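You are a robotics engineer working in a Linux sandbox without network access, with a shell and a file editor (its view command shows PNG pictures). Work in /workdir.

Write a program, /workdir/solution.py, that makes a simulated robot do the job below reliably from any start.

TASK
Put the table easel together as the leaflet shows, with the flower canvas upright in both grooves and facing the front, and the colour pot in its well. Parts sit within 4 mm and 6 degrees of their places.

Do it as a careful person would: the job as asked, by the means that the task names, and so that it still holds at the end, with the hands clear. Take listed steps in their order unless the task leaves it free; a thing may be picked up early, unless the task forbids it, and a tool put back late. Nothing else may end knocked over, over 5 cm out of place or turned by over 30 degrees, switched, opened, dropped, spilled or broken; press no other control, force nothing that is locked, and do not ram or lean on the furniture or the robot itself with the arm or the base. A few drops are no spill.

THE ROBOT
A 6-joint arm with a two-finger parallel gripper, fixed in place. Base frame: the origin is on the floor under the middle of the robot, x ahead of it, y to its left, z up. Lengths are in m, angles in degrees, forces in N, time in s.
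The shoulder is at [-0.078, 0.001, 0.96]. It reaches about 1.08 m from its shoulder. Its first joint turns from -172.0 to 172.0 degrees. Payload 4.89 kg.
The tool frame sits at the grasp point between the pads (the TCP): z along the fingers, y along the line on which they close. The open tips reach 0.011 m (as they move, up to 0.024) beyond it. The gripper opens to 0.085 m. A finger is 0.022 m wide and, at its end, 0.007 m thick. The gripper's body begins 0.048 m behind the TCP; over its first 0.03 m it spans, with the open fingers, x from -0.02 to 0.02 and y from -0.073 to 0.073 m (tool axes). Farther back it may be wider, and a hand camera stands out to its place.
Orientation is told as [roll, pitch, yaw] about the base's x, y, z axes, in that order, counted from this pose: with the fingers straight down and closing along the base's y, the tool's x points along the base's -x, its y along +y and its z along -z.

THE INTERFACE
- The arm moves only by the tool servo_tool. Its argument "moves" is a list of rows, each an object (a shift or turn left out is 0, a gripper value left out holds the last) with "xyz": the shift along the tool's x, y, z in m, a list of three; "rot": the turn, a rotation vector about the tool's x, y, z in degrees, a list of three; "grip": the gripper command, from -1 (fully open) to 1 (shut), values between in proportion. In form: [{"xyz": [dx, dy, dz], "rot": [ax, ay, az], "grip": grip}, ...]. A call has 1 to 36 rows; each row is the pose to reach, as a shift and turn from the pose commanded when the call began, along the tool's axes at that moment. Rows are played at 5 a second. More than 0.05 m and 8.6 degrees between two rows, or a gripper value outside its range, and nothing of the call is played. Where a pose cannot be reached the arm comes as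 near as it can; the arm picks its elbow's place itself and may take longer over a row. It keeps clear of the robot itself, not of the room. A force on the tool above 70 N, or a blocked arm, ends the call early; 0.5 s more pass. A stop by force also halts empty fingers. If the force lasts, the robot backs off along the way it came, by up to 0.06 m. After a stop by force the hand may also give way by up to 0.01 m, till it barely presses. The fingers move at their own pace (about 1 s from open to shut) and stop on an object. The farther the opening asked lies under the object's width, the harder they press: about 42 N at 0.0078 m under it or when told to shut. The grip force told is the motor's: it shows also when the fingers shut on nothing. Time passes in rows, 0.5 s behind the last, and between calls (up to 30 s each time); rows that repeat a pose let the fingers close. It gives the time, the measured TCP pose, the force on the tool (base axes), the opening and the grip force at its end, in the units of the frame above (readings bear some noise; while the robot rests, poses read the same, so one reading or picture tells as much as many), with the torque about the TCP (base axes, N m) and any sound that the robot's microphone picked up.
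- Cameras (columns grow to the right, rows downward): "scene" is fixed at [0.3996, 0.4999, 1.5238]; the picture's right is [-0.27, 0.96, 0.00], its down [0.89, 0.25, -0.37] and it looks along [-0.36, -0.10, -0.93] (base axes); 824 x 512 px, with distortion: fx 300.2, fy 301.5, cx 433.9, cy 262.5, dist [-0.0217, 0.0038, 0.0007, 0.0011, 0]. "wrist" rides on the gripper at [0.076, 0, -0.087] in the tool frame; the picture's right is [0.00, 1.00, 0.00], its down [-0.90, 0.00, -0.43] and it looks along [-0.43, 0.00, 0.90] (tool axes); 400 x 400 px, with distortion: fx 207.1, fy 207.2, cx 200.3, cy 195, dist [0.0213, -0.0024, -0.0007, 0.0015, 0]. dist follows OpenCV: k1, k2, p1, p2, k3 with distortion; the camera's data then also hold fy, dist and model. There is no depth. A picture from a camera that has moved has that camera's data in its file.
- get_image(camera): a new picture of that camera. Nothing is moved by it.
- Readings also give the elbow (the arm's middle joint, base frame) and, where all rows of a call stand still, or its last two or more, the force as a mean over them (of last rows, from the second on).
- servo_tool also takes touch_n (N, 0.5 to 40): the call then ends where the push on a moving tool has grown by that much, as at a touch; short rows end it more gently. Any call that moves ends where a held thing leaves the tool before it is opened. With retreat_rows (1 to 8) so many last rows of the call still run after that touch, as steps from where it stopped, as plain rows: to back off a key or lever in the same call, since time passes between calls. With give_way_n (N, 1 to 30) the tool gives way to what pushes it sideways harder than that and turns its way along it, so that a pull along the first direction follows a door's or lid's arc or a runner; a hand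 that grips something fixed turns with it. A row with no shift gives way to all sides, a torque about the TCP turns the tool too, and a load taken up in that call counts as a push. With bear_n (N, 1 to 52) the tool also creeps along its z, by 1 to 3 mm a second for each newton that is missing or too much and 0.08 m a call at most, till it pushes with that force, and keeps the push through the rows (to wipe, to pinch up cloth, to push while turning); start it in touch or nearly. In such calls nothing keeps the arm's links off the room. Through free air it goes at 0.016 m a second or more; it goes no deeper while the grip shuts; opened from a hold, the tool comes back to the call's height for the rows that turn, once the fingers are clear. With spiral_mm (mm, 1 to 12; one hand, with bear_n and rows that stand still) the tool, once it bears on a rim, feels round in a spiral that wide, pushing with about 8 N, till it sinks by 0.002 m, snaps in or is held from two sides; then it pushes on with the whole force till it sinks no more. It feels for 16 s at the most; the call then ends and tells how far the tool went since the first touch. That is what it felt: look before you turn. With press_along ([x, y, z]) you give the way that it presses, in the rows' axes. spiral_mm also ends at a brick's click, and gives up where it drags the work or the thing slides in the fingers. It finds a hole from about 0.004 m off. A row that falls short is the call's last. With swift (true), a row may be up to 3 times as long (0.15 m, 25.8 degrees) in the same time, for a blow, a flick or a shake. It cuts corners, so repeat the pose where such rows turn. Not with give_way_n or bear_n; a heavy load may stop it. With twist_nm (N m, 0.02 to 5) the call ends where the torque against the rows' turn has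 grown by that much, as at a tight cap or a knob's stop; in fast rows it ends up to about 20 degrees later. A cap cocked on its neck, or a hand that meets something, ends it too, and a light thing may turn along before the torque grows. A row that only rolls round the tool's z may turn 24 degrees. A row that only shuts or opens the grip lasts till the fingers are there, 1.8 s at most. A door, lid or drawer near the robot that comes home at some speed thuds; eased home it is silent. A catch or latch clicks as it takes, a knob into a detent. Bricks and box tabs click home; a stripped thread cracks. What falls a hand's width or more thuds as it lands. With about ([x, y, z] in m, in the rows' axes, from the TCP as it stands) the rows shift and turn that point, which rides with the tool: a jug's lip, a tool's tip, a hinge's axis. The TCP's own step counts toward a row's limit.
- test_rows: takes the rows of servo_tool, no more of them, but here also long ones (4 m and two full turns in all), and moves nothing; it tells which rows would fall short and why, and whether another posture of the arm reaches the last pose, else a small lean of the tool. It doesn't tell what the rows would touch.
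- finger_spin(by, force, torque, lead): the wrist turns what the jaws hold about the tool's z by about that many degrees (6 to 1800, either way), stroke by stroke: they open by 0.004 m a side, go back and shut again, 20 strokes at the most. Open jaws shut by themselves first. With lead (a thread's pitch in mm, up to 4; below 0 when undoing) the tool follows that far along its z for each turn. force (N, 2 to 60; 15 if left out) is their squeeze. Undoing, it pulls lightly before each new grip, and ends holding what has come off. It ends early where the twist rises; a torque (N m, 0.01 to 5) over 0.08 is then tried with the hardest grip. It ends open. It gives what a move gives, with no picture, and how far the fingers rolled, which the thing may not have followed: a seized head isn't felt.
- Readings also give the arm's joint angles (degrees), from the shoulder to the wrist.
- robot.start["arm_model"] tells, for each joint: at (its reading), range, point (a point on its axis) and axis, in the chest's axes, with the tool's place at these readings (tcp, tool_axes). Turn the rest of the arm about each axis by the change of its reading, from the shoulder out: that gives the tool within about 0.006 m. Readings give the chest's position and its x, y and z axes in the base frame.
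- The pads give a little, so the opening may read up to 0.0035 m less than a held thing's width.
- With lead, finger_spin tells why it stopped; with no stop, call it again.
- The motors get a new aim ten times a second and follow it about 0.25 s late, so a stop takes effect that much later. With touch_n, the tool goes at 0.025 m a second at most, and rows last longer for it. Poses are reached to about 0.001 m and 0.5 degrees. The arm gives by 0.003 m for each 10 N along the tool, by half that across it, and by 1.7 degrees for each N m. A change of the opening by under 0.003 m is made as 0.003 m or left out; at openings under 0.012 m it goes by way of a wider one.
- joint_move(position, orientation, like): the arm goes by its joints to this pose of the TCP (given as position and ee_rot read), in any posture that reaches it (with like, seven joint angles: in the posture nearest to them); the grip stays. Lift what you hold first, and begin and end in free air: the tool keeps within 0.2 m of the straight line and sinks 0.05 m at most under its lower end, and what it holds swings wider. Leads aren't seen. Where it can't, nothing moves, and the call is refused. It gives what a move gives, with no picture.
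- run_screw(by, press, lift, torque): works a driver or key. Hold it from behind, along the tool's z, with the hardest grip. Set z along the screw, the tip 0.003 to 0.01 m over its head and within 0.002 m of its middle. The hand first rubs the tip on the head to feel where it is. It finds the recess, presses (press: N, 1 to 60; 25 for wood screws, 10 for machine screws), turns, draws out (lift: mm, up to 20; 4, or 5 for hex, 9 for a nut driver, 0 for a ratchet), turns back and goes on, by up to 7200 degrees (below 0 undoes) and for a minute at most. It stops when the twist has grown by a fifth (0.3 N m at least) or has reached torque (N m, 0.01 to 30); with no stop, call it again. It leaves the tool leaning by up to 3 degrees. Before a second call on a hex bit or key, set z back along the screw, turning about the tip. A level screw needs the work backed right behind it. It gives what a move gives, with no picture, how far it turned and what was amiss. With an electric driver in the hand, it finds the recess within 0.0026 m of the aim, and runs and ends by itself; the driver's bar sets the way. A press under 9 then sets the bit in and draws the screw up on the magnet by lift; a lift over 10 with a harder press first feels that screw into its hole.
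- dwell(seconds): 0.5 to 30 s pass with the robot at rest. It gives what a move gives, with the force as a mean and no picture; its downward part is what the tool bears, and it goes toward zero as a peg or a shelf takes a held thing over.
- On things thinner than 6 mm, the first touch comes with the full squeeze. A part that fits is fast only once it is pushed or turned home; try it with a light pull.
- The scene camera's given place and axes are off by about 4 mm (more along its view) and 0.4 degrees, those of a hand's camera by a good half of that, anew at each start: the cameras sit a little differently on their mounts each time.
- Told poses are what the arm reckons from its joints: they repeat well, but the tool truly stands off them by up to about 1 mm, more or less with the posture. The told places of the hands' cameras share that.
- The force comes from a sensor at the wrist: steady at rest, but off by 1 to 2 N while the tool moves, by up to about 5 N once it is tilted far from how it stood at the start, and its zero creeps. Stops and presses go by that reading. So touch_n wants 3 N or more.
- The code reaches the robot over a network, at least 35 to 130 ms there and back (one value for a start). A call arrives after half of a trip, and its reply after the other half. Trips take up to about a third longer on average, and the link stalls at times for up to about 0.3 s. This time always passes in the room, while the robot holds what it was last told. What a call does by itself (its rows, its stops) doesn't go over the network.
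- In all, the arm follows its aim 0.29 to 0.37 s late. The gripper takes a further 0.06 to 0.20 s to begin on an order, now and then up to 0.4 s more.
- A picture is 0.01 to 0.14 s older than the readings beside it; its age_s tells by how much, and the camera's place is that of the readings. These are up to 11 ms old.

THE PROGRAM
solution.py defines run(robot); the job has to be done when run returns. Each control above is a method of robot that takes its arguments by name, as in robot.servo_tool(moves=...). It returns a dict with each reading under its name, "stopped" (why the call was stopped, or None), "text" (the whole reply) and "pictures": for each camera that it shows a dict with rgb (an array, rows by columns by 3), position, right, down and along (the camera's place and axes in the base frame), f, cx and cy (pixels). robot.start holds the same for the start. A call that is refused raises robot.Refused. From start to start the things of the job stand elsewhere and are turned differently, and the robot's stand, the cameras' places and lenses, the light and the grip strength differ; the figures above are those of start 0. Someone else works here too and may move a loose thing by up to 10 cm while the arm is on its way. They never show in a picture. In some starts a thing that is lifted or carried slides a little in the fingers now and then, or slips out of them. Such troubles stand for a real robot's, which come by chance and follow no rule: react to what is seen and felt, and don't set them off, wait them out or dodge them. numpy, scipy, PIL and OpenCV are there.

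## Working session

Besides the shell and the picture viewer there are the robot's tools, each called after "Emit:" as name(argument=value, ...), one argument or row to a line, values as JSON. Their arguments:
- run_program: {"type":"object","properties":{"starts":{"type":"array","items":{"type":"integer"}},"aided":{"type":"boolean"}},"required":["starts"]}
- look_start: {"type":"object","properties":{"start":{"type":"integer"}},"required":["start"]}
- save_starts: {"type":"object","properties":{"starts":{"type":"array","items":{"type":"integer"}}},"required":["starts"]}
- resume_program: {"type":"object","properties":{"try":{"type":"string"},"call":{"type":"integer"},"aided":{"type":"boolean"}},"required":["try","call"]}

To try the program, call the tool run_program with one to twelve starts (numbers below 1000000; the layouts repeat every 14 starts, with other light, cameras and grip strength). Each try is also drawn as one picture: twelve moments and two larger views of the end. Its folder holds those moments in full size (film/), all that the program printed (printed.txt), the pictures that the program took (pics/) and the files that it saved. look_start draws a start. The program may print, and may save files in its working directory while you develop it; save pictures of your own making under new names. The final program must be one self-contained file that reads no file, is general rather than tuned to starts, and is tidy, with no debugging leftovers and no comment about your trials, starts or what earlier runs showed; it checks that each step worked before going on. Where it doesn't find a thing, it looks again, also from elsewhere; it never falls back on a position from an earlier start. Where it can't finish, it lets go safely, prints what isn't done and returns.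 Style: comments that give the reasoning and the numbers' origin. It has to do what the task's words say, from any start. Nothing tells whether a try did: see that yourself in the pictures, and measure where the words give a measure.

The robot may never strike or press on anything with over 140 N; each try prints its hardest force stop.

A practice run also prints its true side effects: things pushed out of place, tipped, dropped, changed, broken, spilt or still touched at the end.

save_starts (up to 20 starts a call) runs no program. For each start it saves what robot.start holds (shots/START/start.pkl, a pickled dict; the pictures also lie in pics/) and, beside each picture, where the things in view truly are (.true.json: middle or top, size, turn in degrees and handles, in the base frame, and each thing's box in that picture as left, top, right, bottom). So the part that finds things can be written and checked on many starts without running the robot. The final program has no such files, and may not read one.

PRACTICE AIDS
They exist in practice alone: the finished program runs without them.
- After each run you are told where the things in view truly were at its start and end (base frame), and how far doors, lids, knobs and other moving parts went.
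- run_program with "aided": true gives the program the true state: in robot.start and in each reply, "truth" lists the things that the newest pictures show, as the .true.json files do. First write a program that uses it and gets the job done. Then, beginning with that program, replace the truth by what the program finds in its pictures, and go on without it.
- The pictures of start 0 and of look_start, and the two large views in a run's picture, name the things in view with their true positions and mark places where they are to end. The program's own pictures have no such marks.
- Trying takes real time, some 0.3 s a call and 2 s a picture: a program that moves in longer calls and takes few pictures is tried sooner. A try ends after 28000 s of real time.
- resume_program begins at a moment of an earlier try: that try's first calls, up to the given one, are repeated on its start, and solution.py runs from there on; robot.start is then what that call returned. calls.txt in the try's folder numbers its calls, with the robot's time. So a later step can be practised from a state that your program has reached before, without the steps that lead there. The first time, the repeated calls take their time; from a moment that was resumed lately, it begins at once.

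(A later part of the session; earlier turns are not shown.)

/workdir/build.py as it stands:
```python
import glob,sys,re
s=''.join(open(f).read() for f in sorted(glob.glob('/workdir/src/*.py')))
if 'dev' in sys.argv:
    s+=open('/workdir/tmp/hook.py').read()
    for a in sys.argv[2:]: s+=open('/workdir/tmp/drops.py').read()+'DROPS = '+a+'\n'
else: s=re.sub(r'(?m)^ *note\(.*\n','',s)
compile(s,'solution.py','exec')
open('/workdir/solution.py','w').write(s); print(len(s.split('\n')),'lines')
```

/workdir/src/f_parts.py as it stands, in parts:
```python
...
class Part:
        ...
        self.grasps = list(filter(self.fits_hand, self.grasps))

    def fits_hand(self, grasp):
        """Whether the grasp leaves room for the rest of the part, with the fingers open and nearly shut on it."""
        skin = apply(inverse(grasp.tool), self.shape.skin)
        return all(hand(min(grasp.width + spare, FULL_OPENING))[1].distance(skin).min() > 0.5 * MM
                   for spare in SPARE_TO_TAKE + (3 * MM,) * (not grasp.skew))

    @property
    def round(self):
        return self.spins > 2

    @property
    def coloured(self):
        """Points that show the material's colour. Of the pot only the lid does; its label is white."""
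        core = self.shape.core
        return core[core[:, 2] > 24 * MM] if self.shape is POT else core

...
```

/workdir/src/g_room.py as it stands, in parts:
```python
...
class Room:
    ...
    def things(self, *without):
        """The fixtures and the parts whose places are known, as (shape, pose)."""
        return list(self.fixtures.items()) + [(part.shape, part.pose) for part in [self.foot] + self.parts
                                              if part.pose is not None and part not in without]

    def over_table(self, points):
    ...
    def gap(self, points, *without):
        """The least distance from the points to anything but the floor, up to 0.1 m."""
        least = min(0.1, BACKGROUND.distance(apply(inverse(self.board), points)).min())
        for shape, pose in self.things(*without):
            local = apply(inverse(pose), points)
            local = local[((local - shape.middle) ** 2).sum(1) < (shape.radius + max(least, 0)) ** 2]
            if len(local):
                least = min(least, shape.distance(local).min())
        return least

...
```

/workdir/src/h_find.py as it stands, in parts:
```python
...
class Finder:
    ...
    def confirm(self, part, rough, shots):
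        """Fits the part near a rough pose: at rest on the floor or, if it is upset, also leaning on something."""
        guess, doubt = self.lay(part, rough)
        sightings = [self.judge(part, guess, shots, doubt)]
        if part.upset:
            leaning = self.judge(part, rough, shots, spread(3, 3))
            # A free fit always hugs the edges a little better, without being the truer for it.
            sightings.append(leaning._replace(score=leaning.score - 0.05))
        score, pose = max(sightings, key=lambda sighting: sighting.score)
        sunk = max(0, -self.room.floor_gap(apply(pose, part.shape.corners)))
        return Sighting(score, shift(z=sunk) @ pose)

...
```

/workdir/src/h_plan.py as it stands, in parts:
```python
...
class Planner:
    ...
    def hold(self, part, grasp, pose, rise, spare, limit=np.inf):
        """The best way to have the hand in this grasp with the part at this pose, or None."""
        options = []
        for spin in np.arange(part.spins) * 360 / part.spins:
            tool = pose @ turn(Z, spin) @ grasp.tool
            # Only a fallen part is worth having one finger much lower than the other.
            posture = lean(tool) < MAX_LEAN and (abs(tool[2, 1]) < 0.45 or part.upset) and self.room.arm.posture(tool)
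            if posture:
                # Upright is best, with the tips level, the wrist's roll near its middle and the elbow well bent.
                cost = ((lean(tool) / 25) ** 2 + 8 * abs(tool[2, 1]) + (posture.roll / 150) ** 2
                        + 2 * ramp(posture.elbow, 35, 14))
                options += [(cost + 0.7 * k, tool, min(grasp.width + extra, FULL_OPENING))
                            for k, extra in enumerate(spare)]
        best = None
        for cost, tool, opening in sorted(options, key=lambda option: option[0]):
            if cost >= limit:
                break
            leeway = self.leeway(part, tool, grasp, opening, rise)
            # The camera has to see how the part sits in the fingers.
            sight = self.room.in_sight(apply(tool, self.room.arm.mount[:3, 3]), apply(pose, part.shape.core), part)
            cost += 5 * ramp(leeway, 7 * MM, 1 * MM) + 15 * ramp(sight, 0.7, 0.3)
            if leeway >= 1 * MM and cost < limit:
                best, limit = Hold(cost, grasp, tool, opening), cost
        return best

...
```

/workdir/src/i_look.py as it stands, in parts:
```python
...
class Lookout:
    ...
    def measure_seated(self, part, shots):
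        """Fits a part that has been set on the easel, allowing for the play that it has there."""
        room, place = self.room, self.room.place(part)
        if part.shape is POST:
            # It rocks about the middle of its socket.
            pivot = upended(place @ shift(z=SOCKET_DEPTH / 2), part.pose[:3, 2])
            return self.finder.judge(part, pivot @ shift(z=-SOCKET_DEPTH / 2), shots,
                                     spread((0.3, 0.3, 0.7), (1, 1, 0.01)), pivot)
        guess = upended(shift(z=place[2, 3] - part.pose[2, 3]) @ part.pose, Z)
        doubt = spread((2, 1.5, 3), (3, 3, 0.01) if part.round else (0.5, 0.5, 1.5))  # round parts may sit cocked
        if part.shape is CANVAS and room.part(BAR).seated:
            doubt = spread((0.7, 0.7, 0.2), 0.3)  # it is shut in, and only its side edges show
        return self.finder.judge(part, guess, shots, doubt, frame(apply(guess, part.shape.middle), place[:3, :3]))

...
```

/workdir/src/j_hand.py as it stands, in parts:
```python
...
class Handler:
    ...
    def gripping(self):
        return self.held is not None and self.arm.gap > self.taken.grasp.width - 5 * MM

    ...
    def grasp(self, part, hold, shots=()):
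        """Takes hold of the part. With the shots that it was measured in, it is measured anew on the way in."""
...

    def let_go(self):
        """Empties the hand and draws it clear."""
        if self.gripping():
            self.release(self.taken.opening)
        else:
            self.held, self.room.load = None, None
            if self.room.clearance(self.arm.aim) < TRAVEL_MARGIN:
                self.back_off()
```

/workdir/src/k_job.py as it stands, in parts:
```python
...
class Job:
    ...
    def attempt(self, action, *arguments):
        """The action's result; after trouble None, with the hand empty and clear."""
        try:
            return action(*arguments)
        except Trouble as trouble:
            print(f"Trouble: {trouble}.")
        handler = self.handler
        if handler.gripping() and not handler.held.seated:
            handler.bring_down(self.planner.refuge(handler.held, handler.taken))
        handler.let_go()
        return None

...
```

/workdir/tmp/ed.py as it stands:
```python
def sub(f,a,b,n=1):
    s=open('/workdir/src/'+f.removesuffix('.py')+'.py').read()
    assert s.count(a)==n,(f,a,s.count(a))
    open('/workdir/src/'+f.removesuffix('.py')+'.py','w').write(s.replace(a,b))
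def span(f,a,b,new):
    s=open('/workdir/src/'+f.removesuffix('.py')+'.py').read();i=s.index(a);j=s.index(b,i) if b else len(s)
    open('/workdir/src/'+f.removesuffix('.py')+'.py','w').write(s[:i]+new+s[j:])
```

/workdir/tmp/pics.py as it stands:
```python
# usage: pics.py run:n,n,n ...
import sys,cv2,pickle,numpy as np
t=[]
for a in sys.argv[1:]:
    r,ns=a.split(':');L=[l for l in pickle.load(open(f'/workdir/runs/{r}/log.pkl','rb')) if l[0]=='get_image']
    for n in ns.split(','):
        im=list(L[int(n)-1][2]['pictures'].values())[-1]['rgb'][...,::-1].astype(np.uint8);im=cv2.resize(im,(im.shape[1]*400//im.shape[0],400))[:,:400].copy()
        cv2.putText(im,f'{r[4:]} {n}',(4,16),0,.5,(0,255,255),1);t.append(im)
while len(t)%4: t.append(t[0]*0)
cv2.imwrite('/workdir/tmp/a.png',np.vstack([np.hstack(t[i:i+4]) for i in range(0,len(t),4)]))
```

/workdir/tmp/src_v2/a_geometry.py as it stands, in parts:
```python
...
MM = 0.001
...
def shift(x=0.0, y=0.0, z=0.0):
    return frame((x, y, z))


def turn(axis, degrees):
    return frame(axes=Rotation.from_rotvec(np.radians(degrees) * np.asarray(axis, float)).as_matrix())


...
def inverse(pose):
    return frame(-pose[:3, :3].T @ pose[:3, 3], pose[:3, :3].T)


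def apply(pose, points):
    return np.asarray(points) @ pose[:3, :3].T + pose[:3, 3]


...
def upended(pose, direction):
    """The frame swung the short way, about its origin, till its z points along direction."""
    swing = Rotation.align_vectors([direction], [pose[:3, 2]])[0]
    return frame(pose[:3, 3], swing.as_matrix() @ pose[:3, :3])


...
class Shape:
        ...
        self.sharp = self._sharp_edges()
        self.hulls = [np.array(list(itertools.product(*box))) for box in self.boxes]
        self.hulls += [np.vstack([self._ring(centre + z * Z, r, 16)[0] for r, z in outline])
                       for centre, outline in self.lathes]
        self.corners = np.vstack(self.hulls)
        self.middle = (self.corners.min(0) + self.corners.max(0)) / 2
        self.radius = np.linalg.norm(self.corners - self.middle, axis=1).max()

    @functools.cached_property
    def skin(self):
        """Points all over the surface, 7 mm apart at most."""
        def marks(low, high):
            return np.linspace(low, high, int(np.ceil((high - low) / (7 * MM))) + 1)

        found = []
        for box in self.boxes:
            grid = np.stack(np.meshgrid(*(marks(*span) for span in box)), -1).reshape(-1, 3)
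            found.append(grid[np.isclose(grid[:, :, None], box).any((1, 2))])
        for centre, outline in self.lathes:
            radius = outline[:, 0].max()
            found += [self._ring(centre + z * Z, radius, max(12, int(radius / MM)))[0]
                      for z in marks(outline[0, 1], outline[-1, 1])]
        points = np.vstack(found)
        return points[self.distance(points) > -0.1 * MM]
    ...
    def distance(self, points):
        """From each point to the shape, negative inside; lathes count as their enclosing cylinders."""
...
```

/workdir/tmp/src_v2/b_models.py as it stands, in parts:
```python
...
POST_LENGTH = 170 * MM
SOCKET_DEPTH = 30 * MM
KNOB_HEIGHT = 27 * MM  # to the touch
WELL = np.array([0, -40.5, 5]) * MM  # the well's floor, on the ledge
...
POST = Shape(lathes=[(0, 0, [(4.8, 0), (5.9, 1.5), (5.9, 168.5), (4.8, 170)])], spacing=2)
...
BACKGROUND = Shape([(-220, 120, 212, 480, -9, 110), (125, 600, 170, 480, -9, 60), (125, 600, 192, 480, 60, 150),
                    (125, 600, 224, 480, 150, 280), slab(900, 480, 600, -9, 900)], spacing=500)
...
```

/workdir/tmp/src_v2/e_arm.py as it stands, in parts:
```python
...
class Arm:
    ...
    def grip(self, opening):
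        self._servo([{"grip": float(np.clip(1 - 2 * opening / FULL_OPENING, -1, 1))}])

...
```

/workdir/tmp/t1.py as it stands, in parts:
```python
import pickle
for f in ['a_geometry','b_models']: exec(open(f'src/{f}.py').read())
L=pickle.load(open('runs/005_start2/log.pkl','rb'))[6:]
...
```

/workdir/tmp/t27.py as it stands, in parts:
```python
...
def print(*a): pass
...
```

```bash
cd /workdir; cat > tmp/d.sh <<'EOF'
#!/bin/bash
grep -E "^(=====|direct|stopover|!!|DROP|LANDED|cpu)" runs/$1/trace.txt | sed -E 's/([0-9]\.[0-9])[0-9]+/\1/g; s/ +/ /g; s/^===== /\n/; s/!! Trouble: /!/; s/LANDED [a-z ]*/-> /; s/DROP [a-z ]* row/DROP/' | cut -c1-75 | tr '\n' '|' | sed 's/||/\n/g'; echo
EOF
chmod +x tmp/d.sh; for r in 7 11 4 13; do echo "--- $r"; tmp/d.sh 022_start$r; done
```

```text
--- 7
|mount right post 1|direct 0.0 0.2 0.2|DROP 13 of 14 at [ 72. 0.3 139.8]|-> [72.1 0.7 91.6] tilt 0 yaw 5.0|-> [-259.9 30.8 85.8] tilt 0 yaw 0.0|!dropped.
mount right post 1|!no grasp gets the right post to its seat.
mount right post 1|!no grasp gets the right post to its seat.
mount right post 1|!no grasp gets the right post to its seat.
mount right post 1|!no grasp gets the right post to its seat.
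mount right post 1|!no grasp gets the right post to its seat.|!! Not done: the easel lacks its right post, left post, ledge, canvas, clam|cpu 113.8|
--- 11
|mount right post 1|direct 0.0 0.2 0.1|DROP 4 of 12 at [-45.1 13.4 138. ]|-> [-19. 35.8 16.9] tilt 98 yaw -119.0|-> [-260.9 29.9 85.3] tilt 0 yaw 0.0|!dropped.
mount right post 1|!no grasp gets the right post to its seat.
mount right post 1|!the right post is not to be found.
mount right post 1|!no grasp gets the right post to its seat.
mount right post 1|stopover 12.8 26.0 29.9 0|direct 9.6 44.4 45.0
mount left post -1|direct 0.0 0.2 0.1
mount ledge 0|direct 4.3 0.2 0.1
mount canvas 0|direct 2.5 15.1 14.8
mount clamp bar 0|direct 0.7 0.0 0.1
mount right knob 1|direct 1.0 0.0 0.1|DROP 11 of 25 at [-135.9 43. 205.4]|-> [-181.1 136.6 5.4] tilt 0 yaw 126.0|-> [-228.2 -16.4 14.3] tilt 0 yaw -80.0|!dropped.|!the right knob is not to be found.
mount right knob 1|!the right knob is not to be found.|!the right knob is not to be found.
mount right knob 1|!the right knob is not to be found.|!the right knob is not to be found.
mount right knob 1|!the right knob is not to be found.|!the right knob is not to be found.
mount right knob 1|!the right knob is not to be found.|!the right knob is not to be found.
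mount right knob 1|!the right knob is not to be found.|!the right knob is not to be found.|!! Not done: the easel lacks its right knob, left knob, colour pot.|cpu 1499.2|
--- 4
|mount right post 1|direct 0.0 0.1 0.3|DROP 1 of 14 at [-132. 24.6 155.1]|-> [-189.6 30.9 85.6] tilt 0 yaw 14.0|-> [-259.6 30.9 85.6] tilt 0 yaw 0.0|!dropped.
mount right post 1|!no grasp gets the right post to its seat.
mount right post 1|!no grasp gets the right post to its seat.
mount right post 1|direct 0.0 0.2 0.3
mount left post -1|direct 0.0 0.1 0.3
mount ledge 0|direct 4.3 0.1 0.3
mount canvas 0|direct 2.5 14.9 14.9
mount clamp bar 0|direct 0.2 0.0 0.3
mount right knob 1|direct 0.7 0.0 0.3|DROP 18 of 18 at [ 72.6 0.5 208.4]|-> [-385.5 52.9 5.7] tilt 0 yaw 74.0|-> [ 75.6 -0.3 185.6] tilt 3 yaw 177.0|!dropped.|!stopped in row 3: the held thing left the tool; the commanded pose is now 
correct right post 1|!the fingers did not get the right post.
correct right post 1|!the fingers did not get the right post.
mount right knob 1
mount left knob -1|direct 0.8 0.0 0.3|DROP 7 of 18 at [-271.7 34.8 179.7]|!dropped.
mount left knob -1|stopover 6.4 44.9 44.9 0|direct 9.8 44.9 45.3|DROP 6 of 23 at [-225.4 -61.5 200.6]|-> [-213.5 -11.1 14.9] tilt 0 yaw -158.0|!dropped.
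mount left knob -1|direct 0.8 0.0 0.3
mount colour pot 0|direct 1.7 0.0 0.3|DROP 21 of 21 at [ -0.1 -40.3 86.7]|-> [ 0.5 -40.1 61.9] tilt 0 yaw 63.0|!dropped.
mount colour pot 0|!! Not done: the right post sits off its place.|cpu 258.2|
--- 13
|mount right post 1|direct 0.0 0.1 0.1|DROP 3 of 14 at [-72.9 17.1 155.6]|-> [-46.1 29.1 20.6] tilt 100 yaw 85.0|-> [-259.5 30.5 86. ] tilt 0 yaw -45.0|!dropped.
mount right post 1|!no grasp gets the right post to its seat.
mount right post 1|!no grasp gets the right post to its seat.
mount right post 1|stopover 10.6 22.3 29.9 0|direct 9.9 45.0 45.1|!the right post is no longer where it was.
mount right post 1|direct 9.8 44.7 45.1
mount left post -1|direct 0.0 0.3 0.1
mount ledge 0|direct 4.7 0.0 0.1|!the ledge did not come up.
mount ledge 0|direct 4.6 11.0 0.1|!stopped in row 13: the held thing left the tool; the commanded pose is now
mount ledge 0|direct 5.5 13.3 0.1
mount canvas 0|direct 0.8 0.1 0.1|!stopped in row 16: the held thing left the tool; the commanded pose is now
mount canvas 0|!the canvas shows no flowers on either side.
mount canvas 0|!the canvas is not to be found.
mount canvas 0|!the canvas shows no flowers on either side.
mount canvas 0|!the canvas shows no flowers on either side.
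mount canvas 0|!the canvas shows no flowers on either side.|!! Not done: the easel lacks its canvas, clamp bar, right knob, left knob, |cpu 865.9|
```

```bash
cd /workdir && awk '/===== mount ledge/{n++} n>=1' runs/022_start13/trace.txt | grep -E "^(=====|hold|truth |!!|poke)|grip|left the tool|touch_n': 10" | head -48 | cut -c1-175
```

```text
===== mount ledge 0
   #228 servo t=638.5 n=1 grip p=[0.3663, 0.4307, 0.9386] r=[0.0, -15.0, 97.3] F=[-0.4, 0.5, -0.3] gap=0.0852  
   #234 servo t=647.9 n=1 grip p=[0.36, 0.4638, 0.7657] r=[0.1, 0.0, 124.3] F=[-2.4, 0.9, 2.0] gap=0.076  
truth at [360.  463.7 758.4] tilt 0.1 yaw 124.3 ERR [ 0.  -0.3 -0.6] true tilt 0 yaw 124.0
   #236 servo t=649.9 n=7 {'touch_n': 10} p=[0.3591, 0.4634, 0.7853] r=[0.1, 0.0, 124.4] F=[-1.3, -0.2, -0.7] gap=0.0372 stopped in row 6: the held thing left the tool; the co
!! Trouble: the ledge did not come up.
   #239 servo t=657.9 n=1 grip p=[0.3651, 0.6092, 1.0677] r=[0.1, 0.0, 44.9] F=[-0.1, 0.6, -0.5] gap=0.0852  heard: thud
===== mount ledge 0
   #265 servo t=760.6 n=1 grip p=[0.3976, 0.6237, 0.9557] r=[0.1, -15.2, -166.4] F=[0.4, 0.9, 0.2] gap=0.0852  
   #271 servo t=774.2 n=1 grip p=[0.3637, 0.613, 0.7823] r=[-0.2, -11.3, 47.9] F=[-0.5, 1.0, 0.4] gap=0.076  
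truth at [364.7 614.1 775.7] tilt 11.3 yaw 47.9 ERR [-0.3  0.1 -0.3] true tilt 11 yaw 48.0
   #273 servo t=776.5 n=7 {'touch_n': 10} p=[0.3637, 0.613, 0.8068] r=[-0.2, -11.3, 47.9] F=[-1.2, 0.4, -1.2] gap=0.076  
truth at [364.8 613.9 800.5] tilt 11.0 yaw 47.8 ERR [-0.2 -0.1 -0.5] true tilt 11 yaw 48.0
hold  0.00 px still 0.97 [0. 0. 0. 0. 0. 0.]
   #275 servo t=780.5 n=21  p=[0.4665, 0.5326, 0.9575] r=[5.0, -3.5, 3.8] F=[-0.2, 0.6, -0.3] gap=0.0148 stopped in row 13: the held thing left the tool; the commanded pose is
!! Trouble: stopped in row 13: the held thing left the tool; the commanded pose is now the measured one.
   #277 servo t=785.0 n=1 grip p=[0.3651, 0.6093, 1.0678] r=[0.1, 0.0, 45.0] F=[-0.3, 0.7, -0.2] gap=0.0848  
===== mount ledge 0
   #303 servo t=893.8 n=1 grip p=[0.4663, 0.5667, 0.9562] r=[-0.1, -15.0, -173.5] F=[0.3, 1.2, -0.1] gap=0.0848  
   #309 servo t=907.9 n=1 grip p=[0.4318, 0.56, 0.7826] r=[6.2, -11.9, 17.3] F=[-0.9, -0.7, 2.5] gap=0.076  
truth at [433.  561.2 775.8] tilt 13.5 yaw 17.3 ERR [-0.   0.2 -1.2] true tilt 13 yaw 17.0
   #311 servo t=910.2 n=7 {'touch_n': 10} p=[0.432, 0.5604, 0.807] r=[6.1, -11.8, 17.3] F=[0.0, 0.0, -1.0] gap=0.076  
truth at [433.3 561.4 800.4] tilt 13.2 yaw 17.4 ERR [ 0.3  0.4 -0.6] true tilt 13 yaw 17.0
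hold  0.00 px still 0.92 [-0.   0.   0.1 -0.  -0.  -0. ]
truth at [579.2 443.1 956.2] tilt 2.4 yaw -44.8 ERR [ 0.2  0.1 -0.8] true tilt 3 yaw -45.0
hold  0.01 px still 1.09 [ 0.1  0.   0.3  0.  -0.1  0.1]
poke [0. 0. 0.] height 0.28419219931929973 [-0.2  0.3  0. ]
   #319 servo t=935.4 n=1 grip p=[0.5783, 0.4447, 0.8014] r=[0.0, -0.1, -44.8] F=[0.0, 0.1, -0.2] gap=0.0852  
===== mount canvas 0
   #329 servo t=959.1 n=1 grip p=[0.7608, 0.274, 0.952] r=[0.1, -14.9, 62.6] F=[-0.1, -0.2, 0.4] gap=0.0384  
   #335 servo t=967.6 n=1 grip p=[0.7695, 0.2959, 0.8334] r=[-0.1, 0.0, 45.0] F=[-0.3, 0.5, 0.1] gap=0.012  
truth at [769.  295.3 793.7] tilt 0.1 yaw -134.9 ERR [-0.   0.3 -0.3] true tilt 0 yaw -135.0
   #337 servo t=969.9 n=7 {'touch_n': 10} p=[0.7687, 0.2956, 0.8583] r=[-0.1, 0.0, 45.0] F=[-0.5, 0.1, -0.8] gap=0.012  
truth at [768.3 295.  818.6] tilt 0.2 yaw -134.9 ERR [ 0.3  0.  -0.4] true tilt 0 yaw -135.0
hold  0.00 px still 0.95 [ 0.   0.  -0.1 -0.1 -0.1 -0. ]
   #339 servo t=974.1 n=28  p=[0.6698, 0.3906, 1.0434] r=[-0.2, 0.0, 96.5] F=[-0.6, 0.6, 0.2] gap=0.0 stopped in row 16: the held thing left the tool; the commanded pose is he
!! Trouble: stopped in row 16: the held thing left the tool; the commanded pose is now the measured one.
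   #341 servo t=979.0 n=1 grip p=[0.3654, 0.6094, 1.0676] r=[0.1, 0.0, 44.8] F=[0.4, 0.4, -0.4] gap=0.0852  
===== mount canvas 0
!! Trouble: the canvas shows no flowers on either side.
===== mount canvas 0
!! Trouble: the canvas is not to be found.
===== mount canvas 0
!! Trouble: the canvas shows no flowers on either side.
===== mount canvas 0
!! Trouble: the canvas shows no flowers on either side.
===== mount canvas 0
!! Trouble: the canvas shows no flowers on either side.
```

```bash
cd /workdir && python3 - <<'EOF'
import glob,re,collections
# real losses and slides by part over all dev runs
tot=collections.Counter();sl=collections.Counter();lo=collections.Counter();per=[]
for f in sorted(glob.glob('runs/*/trace.txt')):
    part=None;ev=[];drop=False
    for l in open(f):
        if l.startswith('====='): part=[w for w in l.split() if w in('post','ledge','canvas','bar','knob','pot')];part=part[0] if part else None;drop=False
        elif l.startswith('DROP'): drop=True
        elif l.startswith(('direct','stopover')): tot[part]+=1
        elif l.startswith('hold SLID'): sl[part]+=1;ev.append(part[:2])
        elif 'held thing left' in l and l.startswith('   #') and not drop: lo[part]+=1;ev.append(part.upper())
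    if ev: per.append(f.split('/')[1]+':'+','.join(ev))
print(tot,sl,lo);print(len(glob.glob('runs/*/trace.txt')));print(' '.join(per))
EOF
```

```text
Counter({'ledge': 83, 'post': 77, 'knob': 56, 'bar': 35, 'canvas': 32, 'pot': 21}) Counter({'knob': 10, 'post': 10, 'bar': 7, 'canvas': 4, 'ledge': 3, 'pot': 3}) Counter({'ledge': 9, 'knob': 1, 'post': 1, 'canvas': 1})
36
015_start0:kn,kn 015_start13:po,po,po,kn,kn 015_start2:ba,kn 015_start6:kn 016_start65:kn,KNOB 016_start72:po,ba 017_start64:LEDGE,le,ba 017_start71:ba,po 017_start73:ca 017_start74:po,LEDGE,le,po 017_start75:LEDGE,LEDGE,ba 018_start64:le,ca,ca,ba,kn 018_start74:po,LEDGE,ca,kn 018_start75:POST,ba 019_start12:LEDGE 021_start12:kn,po 021_start5:LEDGE 022_start11:po,po 022_start13:po,po,LEDGE,LEDGE,CANVAS
```

```bash
cd /workdir && awk '/DROP right knob/{n++} n>=1' runs/022_start11/trace.txt | awk '/not to be found/{exit} {print}' > tmp/x.txt; grep -c picture tmp/x.txt; grep -E "picture" tmp/x.txt | sed -n '2p;$p'; grep "judge right knob" tmp/x.txt | sed -E 's/ tilt [0-9.]+ yaw [-0-9.]+//; s/true.*//' | awk '{s=$0; sub(/.*ERR \[/,"",s); split(s,a,/[] ]+/); i=(a[1]==""); d=sqrt(a[1+i]^2+a[2+i]^2); if (d<30) print}' | head -12; echo; awk '/DROP right knob/{n++} n>=1' runs/022_start4/trace.txt | grep -E "judge right post|misfit right post|=====|!!" | head -22 | cut -c1-150
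```

```text
36
   #628 picture 279
   #699 picture 313
judge right knob [75.3 78. ] [ 98.6 100. ] at [365.7 737.7 753.4] ERR [ 0.7  2.7 -0.6] 
judge right knob [49.4] [92.3] at [363.8 729.4 769.2] ERR [-1.2 -5.6 15.2] 
judge right knob [41.3 70.5] [69.7 98.8] at [321.3 581.7 768.6] ERR [ 3.3 -0.3  5.6] 
judge right knob [53.1 75.7] [ 95.2 100. ] at [366.4 737.1 751.9] ERR [ 1.4  2.1 -2.1] 
judge right knob [38.4] [86.4] at [365.  730.2 767.2] ERR [-0.  -4.8 13.2] 
judge right knob [38.3 56.7] [94.2 98.7] at [366.1 737.3 751.9] ERR [ 1.1  2.3 -2.1] 
judge right knob [46.5] [86.1] at [365.7 730.2 767.3] ERR [ 0.7 -4.8 13.3] 
judge right knob [55.5 46.8] [98.9 98.5] at [366.8 734.6 751.8] ERR [ 1.8 -0.4 -2.2] 
judge right knob [75.7 74.8] [ 98.8 100. ] at [365.8 736.7 755.3] ERR [0.8 1.7 1.3] 
judge right knob [56.5 36.2] [96.8 94.9] at [368.1 738.7 752.2] ERR [ 3.1  3.7 -1.8] 
judge right knob [47.8 42.8] [96.4 99.6] at [366.7 736.4 753.7] ERR [ 1.7  1.4 -0.3] 
judge right knob [61.9 44.5] [97.6 98. ] at [367.  735.8 752. ] ERR [ 2.   0.8 -2. ] 

!! Trouble: dropped.
!! Trouble: stopped in row 3: the held thing left the tool; the commanded pose is now the measured one.
judge right post [41.4 70.7] [13.2 81. ] at [615.6 600.2 839.3] tilt 2.1 yaw 0.4 ERR [-1.4  4.2 -0.7] true tilt 1 yaw 8.0
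misfit right post 0.76 [-0.9  2.9 -0.1]
===== correct right post 1
!! Trouble: the fingers did not get the right post.
judge right post [43.7 70.6] [19.1 81.6] at [615.9 600.  839.4] tilt 3.2 yaw -0.0 ERR [-1.1  4.  -0.6] true tilt 0 yaw 9.0
misfit right post 1.09 [-0.8  4.3 -0. ]
===== correct right post 1
!! Trouble: the fingers did not get the right post.
judge right post [51.4 74.2] [ 3.5 79.9] at [615.  602.8 839.3] tilt 5.2 yaw -0.0 ERR [-2.   6.8 -0.7] true tilt 0 yaw 9.0
misfit right post 1.73 [-1.4  6.8 -0.1]
===== mount right knob 1
judge right post [86.4] [92.6] at [615.1 602.6 839.1] tilt 5.2 yaw 0.1 ERR [-1.9  5.6 -0.9] true tilt 0 yaw 9.0
misfit right post 1.69 [-1.3  6.6 -0.3]
===== mount left knob -1
!! Trouble: dropped.
judge right post [90.1] [98.9] at [615.3 602.8 839.1] tilt 5.2 yaw 0.1
misfit right post 1.69 [-1.1  6.7 -0.3]
===== mount left knob -1
!! Trouble: dropped.
judge right post [91.7] [98.9] at [615.1 602.8 839.1] tilt 5.2 yaw 0.1 ERR [-1.9  5.8 -0.9] true tilt 0 yaw 9.0
```

```bash
cd /workdir && sed -E 's/ tilt ([0-9]+)[0-9.]* yaw [-0-9.]+/ t\1/; s/ERR.*//' tmp/x.txt | awk '/picture/{if(n)print "  ",n,"judged; best",b,l; n=0;b=0; printf "p%s ",$3; next} /^judge right knob/{s=$0; gsub(/[][]/," ",s); m=split(s,a,/ +/); k=0; for(i=4;a[i]!="at";i++)k++; k/=2; e=0; f=100; for(i=0;i<k;i++){e+=a[4+i]/k; if(a[4+k+i]<f)f=a[4+k+i]} sc=e*f/10000; n++; if(sc>b){b=sc;l=$0}} END{print n,b,l}' | cut -c1-200; python3 tmp/pics.py 022_start11:279,280,281,282,283,284,285,286
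```

```text
p278 p279 p280 p281    52 judged; best 0.759577 judge right knob [77.8 76.9] [98.2 99.9] at [365.6 738.1 753.3] t0 
p282 p283 p284 p285    11 judged; best 0 judge right knob [77.8 76.9] [98.2 99.9] at [365.6 738.1 753.3] t0 
p286 p287 p288 p289    11 judged; best 0 judge right knob [77.8 76.9] [98.2 99.9] at [365.6 738.1 753.3] t0 
p290 p291 p292 p293    50 judged; best 0.772272 judge right knob [70.8 84.9] [99.3 99.2] at [365.8 737.3 753.3] t2 
p294 p295 p296 p297    11 judged; best 0 judge right knob [70.8 84.9] [99.3 99.2] at [365.8 737.3 753.3] t2 
p298 p299 p300 p301    11 judged; best 0 judge right knob [70.8 84.9] [99.3 99.2] at [365.8 737.3 753.3] t2 
p302 p303 p304 p305    52 judged; best 0.738555 judge right knob [82.3 71.6 84.6] [99.2 92.9 97.8] at [366.3 737.  752.2] t5 
p306 p307 p308 p309    11 judged; best 0 judge right knob [82.3 71.6 84.6] [99.2 92.9 97.8] at [366.3 737.  752.2] t5 
p310 p311 p312 p313 11 0 judge right knob [82.3 71.6 84.6] [99.2 92.9 97.8] at [366.3 737.  752.2] t5 
```

View /workdir/tmp/a.png

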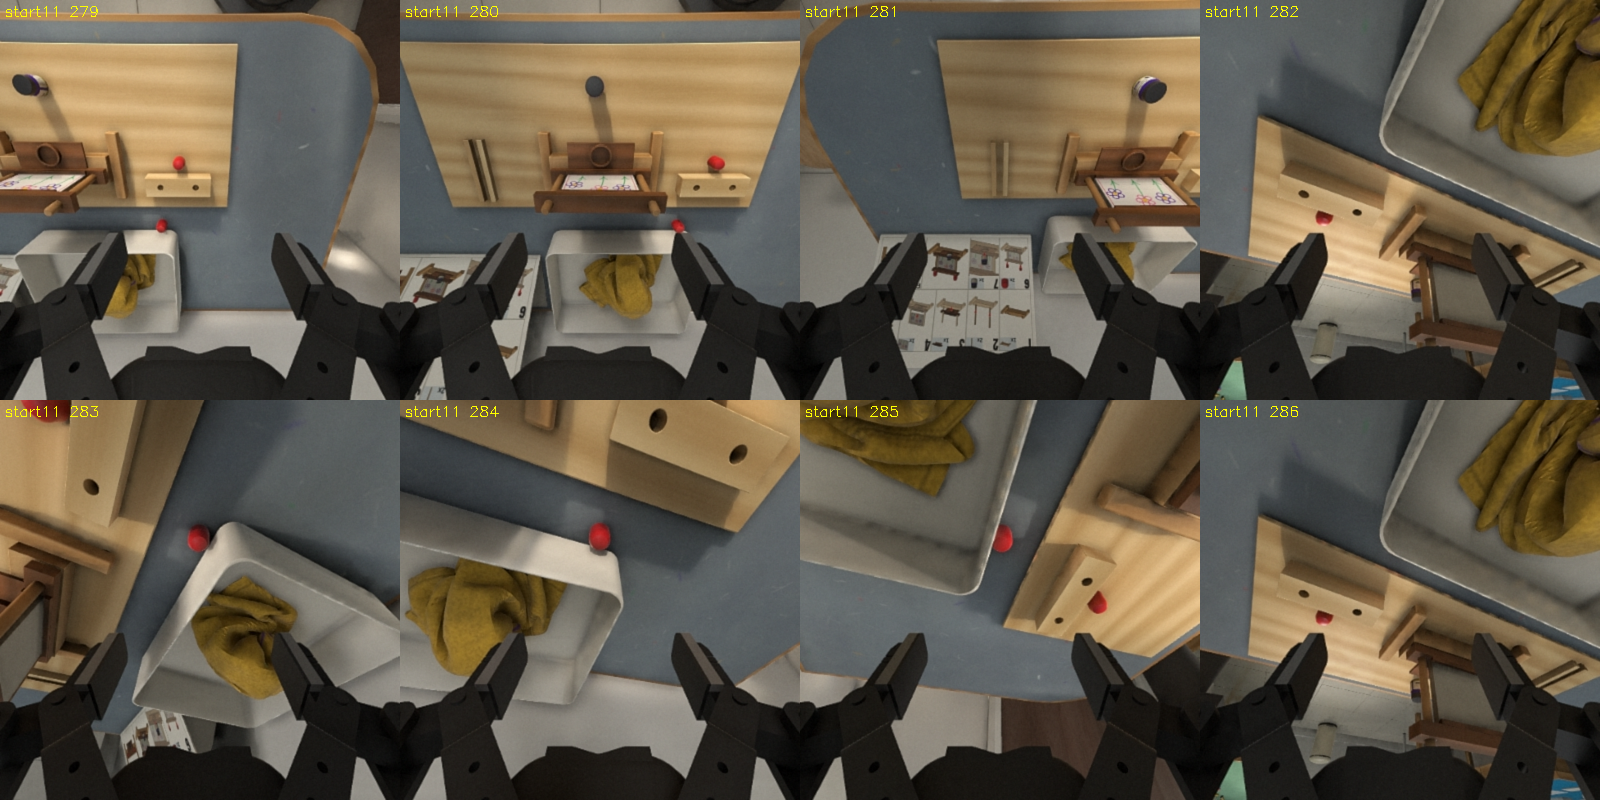

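```bash
cd /workdir && awk '/picture 285/{n=1} /picture 286/{exit} n' tmp/x.txt | cut -c1-130 | head -5
```

```text
   #640 picture 285
judge right knob [11.8 84.4 85.5 74.7] [  0.   99.9 100.   89. ] at [366.  736.3 753.3] tilt 0.0 yaw -57.8 ERR [ 1.   1.3 -0.7] tr
judge right knob [12.5 85.8 85.5 73.3] [  0.   99.9 100.   89.1] at [366.  736.3 753.5] tilt 0.7 yaw -57.8 ERR [ 1.   1.3 -0.5] tr
judge right knob [11.3 86.6 88.2 73.4] [  0.   99.8 100.   87.1] at [366.  736.3 753.3] tilt 0.0 yaw -0.1 ERR [ 1.   1.3 -0.7] tru
judge right knob [31.5 75.3 28.8 48. ] [ 0.  97.7 90.1 83. ] at [363.1 735.2 762.6] tilt 1.1 yaw -0.1 ERR [-1.9  0.2  8.6] true ti
```

```bash
cd /workdir && cat > tmp/e1.py <<'EOF'
exec(open('/workdir/tmp/ed.py').read())
sub('g_room','''        return list(self.fixtures.items()) + [(part.shape, part.pose) for part in [self.foot] + self.parts
                                              if part.pose is not None and part not in without]
''','''        parts = [part for part in [self.foot] + self.parts if part.pose is not None and part not in without]
        return [(BACKGROUND, self.board), *self.fixtures.items()] + [(part.shape, part.pose) for part in parts]
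''')
sub('g_room','''        least = min(0.1, BACKGROUND.distance(apply(inverse(self.board), points)).min())
''','''        least = 0.1
''')
sub('b_models','''KNOB_HEIGHT = ''','''END_FOR_END = shift(z=POST_LENGTH) @ turn(X, 180)  # a post serves either way up
KNOB_HEIGHT = ''')
sub('f_parts','''    @property
    def coloured(self):''','''    @functools.cached_property
    def symmetries(self):
        """The turns that leave the part as it was."""
        spins = [turn(Z, 360 * k / self.spins) for k in range(self.spins)]
        return spins + [END_FOR_END @ spin for spin in spins if self.shape is POST]

    @property
    def coloured(self):''')
sub('h_plan','''        for spin in np.arange(part.spins) * 360 / part.spins:
            tool = pose @ turn(Z, spin) @ grasp.tool
''','''        for symmetry in part.symmetries:
            tool = pose @ symmetry @ grasp.tool
''')
sub('h_find','''        sunk = max(0,''','''        if part.shape is POST and pose[2, 2] < 0:
            pose = pose @ END_FOR_END
        sunk = max(0,''')
sub('i_look','''            # It rocks about the middle of its socket.
            pivot = upended(place @ shift(z=SOCKET_DEPTH / 2), part.pose[:3, 2])
''','''            # It rocks about the middle of its socket. Half of its last lean is expected, so that errors can't add up.
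            pivot = upended(place @ shift(z=SOCKET_DEPTH / 2), part.pose[:3, 2] + Z)
''')
sub('j_hand','''    def let_go(self):
        """Empties the hand and draws it clear."""
        if self.gripping():
''','''    def laden(self):
        """Whether the part is still in the fingers in any way; one that has slid may hang by some other edge."""
        if self.held is not None:
            self.arm.grip(0)
        return self.held is not None and self.arm.gap > 3 * MM

    def let_go(self):
        """Empties the hand and draws it clear."""
        if self.laden():
''')
sub('k_job','if handler.gripping() and not handler.held.seated:','if handler.laden() and not handler.held.seated:')
EOF
python3 tmp/e1.py; python3 build.py dev; cp -r src tmp/src_v3
```

```text
1993 lines
```

Emit:
run_program(
  starts=[100,101,102,103,104,105,106],
)

```text
start 100: the program ran to its end; ended at 842 s after 374 calls; force stops 0; side effects: none; picture: runs/023_start100/film.png
truly, at the start (base frame, m): easel post middle [0.255, 0.677, 0.834], turned 0.0 degrees; post knob middle [0.152, 0.73, 0.763], turned 147.0 degrees; easel post middle [0.185, 0.677, 0.834], turned 0.0 degrees; post knob middle [0.289, 0.76, 0.752], turned 174.0 degrees; easel ledge middle [0.245, 0.493, 0.759], turned 0.0 degrees; flower canvas middle [0.685, 0.652, 0.794], turned -90.0 degrees; clamp bar middle [0.785, 0.644, 0.757], turned 116.0 degrees; sealed colour pot middle [0.425, 0.482, 0.769], turned -77.0 degrees
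truly, at the end (base frame, m): easel post middle [0.373, 0.647, 0.84], turned 0.0 degrees; post knob middle [0.517, 0.647, 0.925], turned 177.0 degrees; easel post middle [0.517, 0.647, 0.84], turned -31.0 degrees; post knob middle [0.373, 0.647, 0.925], turned 113.0 degrees; easel ledge middle [0.445, 0.623, 0.795], turned 0.0 degrees; flower canvas middle [0.445, 0.647, 0.844], turned 0.0 degrees; clamp bar middle [0.446, 0.648, 0.893], turned -180.0 degrees; sealed colour pot middle [0.445, 0.606, 0.81], turned -31.0 degrees; easel foot middle [0.445, 0.64, 0.767], turned 0.0 degrees; easel work board middle [0.445, 0.587, 0.759], turned 0.0 degrees; painting shirt middle [0.386, 0.935, 0.776], its own corners (two of the hem, then the upper outer ends) [[0.39, 0.856, 0.745], [0.382, 0.928, 0.745], [0.484, 0.984, 0.745], [0.309, 0.88, 0.745]], the middle of its top edge [0.409, 1.019, 0.749], 21% lying open; washing tub middle [0.395, 0.932, 0.782], turned 0.0 degrees
Trouble: the clamp bar would not go into its seat.
The easel is together.

start 101: the program ran to its end; ended at 510 s after 239 calls; force stops 0; side effects: none; picture: runs/023_start101/film.png
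truly, at the start (base frame, m): easel post middle [0.255, 0.727, 0.834], turned 0.0 degrees; post knob middle [0.133, 0.759, 0.763], turned -151.0 degrees; easel post middle [0.185, 0.727, 0.834], turned 0.0 degrees; post knob middle [0.254, 0.652, 0.763], turned 119.0 degrees; easel ledge middle [0.183, 0.545, 0.759], turned 171.0 degrees; flower canvas middle [0.685, 0.702, 0.794], turned -90.0 degrees; clamp bar middle [0.757, 0.584, 0.759], turned -113.0 degrees; sealed colour pot middle [0.465, 0.548, 0.769], turned 171.0 degrees
truly, at the end (base frame, m): easel post middle [0.517, 0.697, 0.84], turned -15.0 degrees; post knob middle [0.516, 0.697, 0.925], turned 179.0 degrees; easel post middle [0.373, 0.697, 0.84], turned -15.0 degrees; post knob middle [0.373, 0.697, 0.925], turned 133.0 degrees; easel ledge middle [0.445, 0.673, 0.795], turned 0.0 degrees; flower canvas middle [0.445, 0.698, 0.844], turned 0.0 degrees; clamp bar middle [0.446, 0.698, 0.893], turned 180.0 degrees; sealed colour pot middle [0.445, 0.658, 0.81], turned -145.0 degrees; easel foot middle [0.445, 0.689, 0.767], turned 0.0 degrees; easel work board middle [0.445, 0.637, 0.759], turned 0.0 degrees; painting shirt middle [0.386, 0.985, 0.776], its own corners (two of the hem, then the upper outer ends) [[0.39, 0.906, 0.745], [0.382, 0.978, 0.745], [0.484, 1.034, 0.745], [0.309, 0.93, 0.745]], the middle of its top edge [0.409, 1.069, 0.749], 21% lying open; washing tub middle [0.395, 0.982, 0.782], turned 0.0 degrees
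truly, parts that move: white kit box right front ear turns from 90 (shut) to 0 (open) degrees: -0 at the start, -0 to -0 on the way, -0 at the end; white kit box right back ear turns from 90 (shut) to 0 (open) degrees: 0 at the start, 0 to 0 on the way, 0 at the end; white kit box right lid wing turns from 90 (shut) to 0 (open) degrees: 0 at the start, 0 to 0 on the way, 0 at the end; white kit box inner wall turns from 90 (shut) to 0 (open) degrees: -0 at the start, -0 to -0 on the way, -0 at the end; white kit box front wall turns from 90 (shut) to 0 (open) degrees: -0 at the start, -0 to -0 on the way, -0 at the end; white kit box right side turns from 90 (shut) to 0 (open) degrees: 0 at the start, 0 to 0 on the way, 0 at the end
The easel is together.

start 102: the program ran to its end; ended at 512 s after 239 calls; force stops 0; side effects: none; picture: runs/023_start102/film.png
truly, at the start (base frame, m): easel post middle [0.355, 0.627, 0.834], turned 0.0 degrees; post knob middle [0.159, 0.649, 0.754], turned 74.0 degrees; easel post middle [0.285, 0.627, 0.834], turned 0.0 degrees; post knob middle [0.327, 0.521, 0.763], turned 151.0 degrees; easel ledge middle [0.345, 0.443, 0.759], turned 0.0 degrees; flower canvas middle [0.785, 0.602, 0.794], turned -90.0 degrees; clamp bar middle [0.798, 0.447, 0.759], turned -33.0 degrees; sealed colour pot middle [0.545, 0.447, 0.769], turned 0.0 degrees
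truly, at the end (base frame, m): easel post middle [0.617, 0.597, 0.84], turned 0.0 degrees; post knob middle [0.617, 0.597, 0.925], turned 59.0 degrees; easel post middle [0.473, 0.597, 0.84], turned -15.0 degrees; post knob middle [0.473, 0.597, 0.925], turned -179.0 degrees; easel ledge middle [0.545, 0.572, 0.795], turned 0.0 degrees; flower canvas middle [0.545, 0.597, 0.844], turned 0.0 degrees; clamp bar middle [0.546, 0.597, 0.893], turned 0.0 degrees; sealed colour pot middle [0.545, 0.555, 0.81], turned 62.0 degrees; easel foot middle [0.545, 0.589, 0.767], turned 0.0 degrees; easel work board middle [0.545, 0.537, 0.759], turned 0.0 degrees
The easel is together.

start 103: the program ran to its end; ended at 527 s after 239 calls; force stops 0; side effects: none; picture: runs/023_start103/film.png
truly, at the start (base frame, m): easel post middle [0.255, 0.577, 0.834], turned 0.0 degrees; post knob middle [0.068, 0.627, 0.754], turned 132.0 degrees; easel post middle [0.185, 0.577, 0.834], turned 0.0 degrees; post knob middle [0.295, 0.499, 0.763], turned 2.0 degrees; easel ledge middle [0.216, 0.39, 0.759], turned -153.0 degrees; flower canvas middle [0.685, 0.552, 0.794], turned -90.0 degrees; clamp bar middle [0.746, 0.393, 0.759], turned -45.0 degrees; sealed colour pot middle [0.445, 0.397, 0.769], turned 0.0 degrees; easel foot middle [0.445, 0.539, 0.767], turned 0.0 degrees; easel work board middle [0.445, 0.487, 0.759], turned 0.0 degrees; painting shirt middle [0.386, 0.835, 0.776], its own corners (two of the hem, then the upper outer ends) [[0.39, 0.756, 0.745], [0.382, 0.828, 0.745], [0.484, 0.884, 0.745], [0.309, 0.78, 0.745]], the middle of its top edge [0.409, 0.919, 0.749], 21% lying open; washing tub middle [0.395, 0.832, 0.782],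 turned 0.0 degrees
truly, at the end (base frame, m): easel post middle [0.517, 0.547, 0.84], turned -15.0 degrees; post knob middle [0.374, 0.547, 0.925], turned 113.0 degrees; easel post middle [0.373, 0.547, 0.84], turned 0.0 degrees; post knob middle [0.517, 0.547, 0.925], turned 33.0 degrees; easel ledge middle [0.446, 0.522, 0.795], turned 0.0 degrees; flower canvas middle [0.445, 0.546, 0.844], turned 0.0 degrees; clamp bar middle [0.446, 0.547, 0.893], turned 0.0 degrees; sealed colour pot middle [0.446, 0.505, 0.81], turned 64.0 degrees; easel foot middle [0.445, 0.539, 0.767], turned 0.0 degrees; easel work board middle [0.445, 0.487, 0.759], turned 0.0 degrees; painting shirt middle [0.386, 0.835, 0.776], its own corners (two of the hem, then the upper outer ends) [[0.39, 0.756, 0.745], [0.382, 0.828, 0.745], [0.484, 0.884, 0.745], [0.309, 0.78, 0.745]], the middle of its top edge [0.409, 0.919, 0.749], 21% lying open; washing tub middle [0.395, 0.832, 0.782], turned 0.0 degrees; easel leaflet middle [0.788, 0.774, 0.873], turned 1.0 degrees
truly, parts that move: white kit box right front ear turns from 90 (shut) to 0 (open) degrees: -0 at the start, -0 to -0 on the way, -0 at the end; white kit box right back ear turns from 90 (shut) to 0 (open) degrees: 0 at the start, 0 to 0 on the way, 0 at the end; white kit box right lid wing turns from 90 (shut) to 0 (open) degrees: 0 at the start, 0 to 0 on the way, 0 at the end; white kit box right side turns from 90 (shut) to 0 (open) degrees: 0 at the start, 0 to 0 on the way, 0 at the end; white kit box inner wall turns from 90 (shut) to 0 (open) degrees: -0 at the start, -0 to -0 on the way, -0 at the end; white kit box front wall turns from 90 (shut) to 0 (open) degrees: -0 at the start, -0 to -0 on the way, -0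 at the end
The easel is together.

start 104: the program ran to its end; ended at 624 s after 268 calls; force stops 0; side effects: none; picture: runs/023_start104/film.png
truly, at the start (base frame, m): easel post middle [0.305, 0.577, 0.834], turned 0.0 degrees; post knob middle [0.145, 0.469, 0.752], turned 100.0 degrees; easel post middle [0.235, 0.577, 0.834], turned 0.0 degrees; post knob middle [0.3, 0.467, 0.763], turned -169.0 degrees; easel ledge middle [0.263, 0.372, 0.759], turned 173.0 degrees; flower canvas middle [0.735, 0.552, 0.794], turned -90.0 degrees; clamp bar middle [0.695, 0.397, 0.759], turned 0.0 degrees; sealed colour pot middle [0.495, 0.397, 0.769], turned 0.0 degrees
truly, at the end (base frame, m): easel post middle [0.567, 0.547, 0.84], turned 0.0 degrees; post knob middle [0.423, 0.547, 0.925], turned 45.0 degrees; easel post middle [0.423, 0.547, 0.84], turned -14.0 degrees; post knob middle [0.567, 0.547, 0.925], turned 161.0 degrees; easel ledge middle [0.495, 0.522, 0.795], turned 0.0 degrees; flower canvas middle [0.494, 0.546, 0.844], turned 0.0 degrees; clamp bar middle [0.495, 0.546, 0.893], turned 0.0 degrees; sealed colour pot middle [0.495, 0.505, 0.81], turned 60.0 degrees; easel foot middle [0.495, 0.539, 0.767], turned 0.0 degrees; easel work board middle [0.495, 0.487, 0.759], turned 0.0 degrees; painting shirt middle [0.436, 0.835, 0.776], its own corners (two of the hem, then the upper outer ends) [[0.44, 0.756, 0.745], [0.432, 0.828, 0.745], [0.534, 0.884, 0.745], [0.359, 0.78, 0.745]], the middle of its top edge [0.459, 0.919, 0.749], 21% lying open; washing tub middle [0.445, 0.832, 0.782], turned 0.0 degrees
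truly, parts that move: white kit box right back ear turns from 90 (shut) to 0 (open) degrees: 0 at the start, 0 to 0 on the way, 0 at the end; white kit box right lid wing turns from 90 (shut) to 0 (open) degrees: 0 at the start, 0 to 0 on the way, 0 at the end; white kit box right front ear turns from 90 (shut) to 0 (open) degrees: -0 at the start, -0 to -0 on the way, -0 at the end; white kit box right side turns from 90 (shut) to 0 (open) degrees: 0 at the start, 0 to 0 on the way, 0 at the end
Trouble: the fingers did not get the ledge.
The easel is together.

start 105: the program ran to its end; ended at 549 s after 255 calls; force stops 0; side effects: none; picture: runs/023_start105/film.png
truly, at the start (base frame, m): easel post middle [0.305, 0.577, 0.834], turned 0.0 degrees; post knob middle [0.171, 0.406, 0.763], turned -36.0 degrees; easel post middle [0.235, 0.577, 0.834], turned 0.0 degrees; post knob middle [0.294, 0.54, 0.763], turned -15.0 degrees; easel ledge middle [0.295, 0.393, 0.759], turned 0.0 degrees; flower canvas middle [0.735, 0.552, 0.794], turned -90.0 degrees; clamp bar middle [0.749, 0.395, 0.759], turned 35.0 degrees; sealed colour pot middle [0.499, 0.379, 0.769], turned 16.0 degrees; easel work board middle [0.495, 0.487, 0.759], turned 0.0 degrees; easel foot middle [0.495, 0.539, 0.767], turned 0.0 degrees
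truly, at the end (base frame, m): easel post middle [0.567, 0.547, 0.84], turned -14.0 degrees; post knob middle [0.567, 0.546, 0.925], turned -36.0 degrees; easel post middle [0.423, 0.547, 0.84], turned -15.0 degrees; post knob middle [0.423, 0.547, 0.925], turned -29.0 degrees; easel ledge middle [0.495, 0.523, 0.795], turned 0.0 degrees; flower canvas middle [0.495, 0.547, 0.844], turned 0.0 degrees; clamp bar middle [0.496, 0.547, 0.893], turned 0.0 degrees; sealed colour pot middle [0.494, 0.506, 0.81], turned 76.0 degrees; easel foot middle [0.495, 0.539, 0.767], turned 0.0 degrees; easel work board middle [0.495, 0.487, 0.759], turned 0.0 degrees; painting shirt middle [0.436, 0.835, 0.776], its own corners (two of the hem, then the upper outer ends) [[0.44, 0.756, 0.745], [0.432, 0.828, 0.745], [0.534, 0.884, 0.745], [0.359, 0.78, 0.745]], the middle of its top edge [0.459, 0.919, 0.749], 21% lying open; washing tub middle [0.445, 0.832, 0.782], turned 0.0 degrees
truly, parts that move: white kit box right front ear turns from 90 (shut) to 0 (open) degrees: -0 at the start, -0 to -0 on the way, -0 at the end; white kit box right back ear turns from 90 (shut) to 0 (open) degrees: 0 at the start, 0 to 0 on the way, 0 at the end; white kit box right lid wing turns from 90 (shut) to 0 (open) degrees: 0 at the start, 0 to 0 on the way, 0 at the end; white kit box right side turns from 90 (shut) to 0 (open) degrees: 0 at the start, 0 to 0 on the way, 0 at the end; white kit box front wall turns from 90 (shut) to 0 (open) degrees: -0 at the start, -0 to -0 on the way, -0 at the end
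Trouble: the clamp bar is no longer where it was.
The easel is together.

start 106: the program ran to its end; ended at 548 s after 200 calls; force stops 0; side effects: none; picture: runs/023_start106/film.png
truly, at the start (base frame, m): easel post middle [0.355, 0.577, 0.834], turned 0.0 degrees; post knob middle [0.182, 0.561, 0.754], turned 11.0 degrees; easel post middle [0.285, 0.577, 0.834], turned 0.0 degrees; post knob middle [0.468, 0.664, 0.752], turned -178.0 degrees; easel ledge middle [0.373, 0.368, 0.759], turned -159.0 degrees; flower canvas middle [0.785, 0.552, 0.794], turned -90.0 degrees; clamp bar middle [0.848, 0.417, 0.759], turned 28.0 degrees; sealed colour pot middle [0.527, 0.404, 0.769], turned 36.0 degrees
truly, at the end (base frame, m): easel post middle [0.617, 0.547, 0.84], turned -15.0 degrees; post knob middle [0.182, 0.561, 0.754], turned 11.0 degrees; easel post middle [0.473, 0.547, 0.84], turned -15.0 degrees; post knob middle [0.468, 0.664, 0.752], turned -178.0 degrees; easel ledge middle [0.369, 0.372, 0.759], turned -158.0 degrees; flower canvas middle [0.785, 0.552, 0.794], turned -90.0 degrees; clamp bar middle [0.848, 0.417, 0.759], turned 28.0 degrees; sealed colour pot middle [0.527, 0.404, 0.769], turned 36.0 degrees; easel foot middle [0.545, 0.539, 0.767], turned 0.0 degrees; easel work board middle [0.545, 0.487, 0.759], turned 0.0 degrees; painting shirt middle [0.486, 0.835, 0.776], its own corners (two of the hem, then the upper outer ends) [[0.49, 0.756, 0.745], [0.482, 0.828, 0.745], [0.584, 0.884, 0.745], [0.409, 0.78, 0.745]], the middle of its top edge [0.509, 0.919, 0.749], 21% lying open; washing tub middle [0.495, 0.832, 0.782], turned 0.0 degrees
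Trouble: the fingers did not get the ledge.
Trouble: the fingers did not get the ledge.
Trouble: the fingers did not get the ledge.
Trouble: the fingers did not get the ledge.
Trouble: the fingers did not get the ledge.
Trouble: the fingers did not get the ledge.
Not done: the easel lacks its ledge, canvas, clamp bar, right knob, left knob, colour pot.
```

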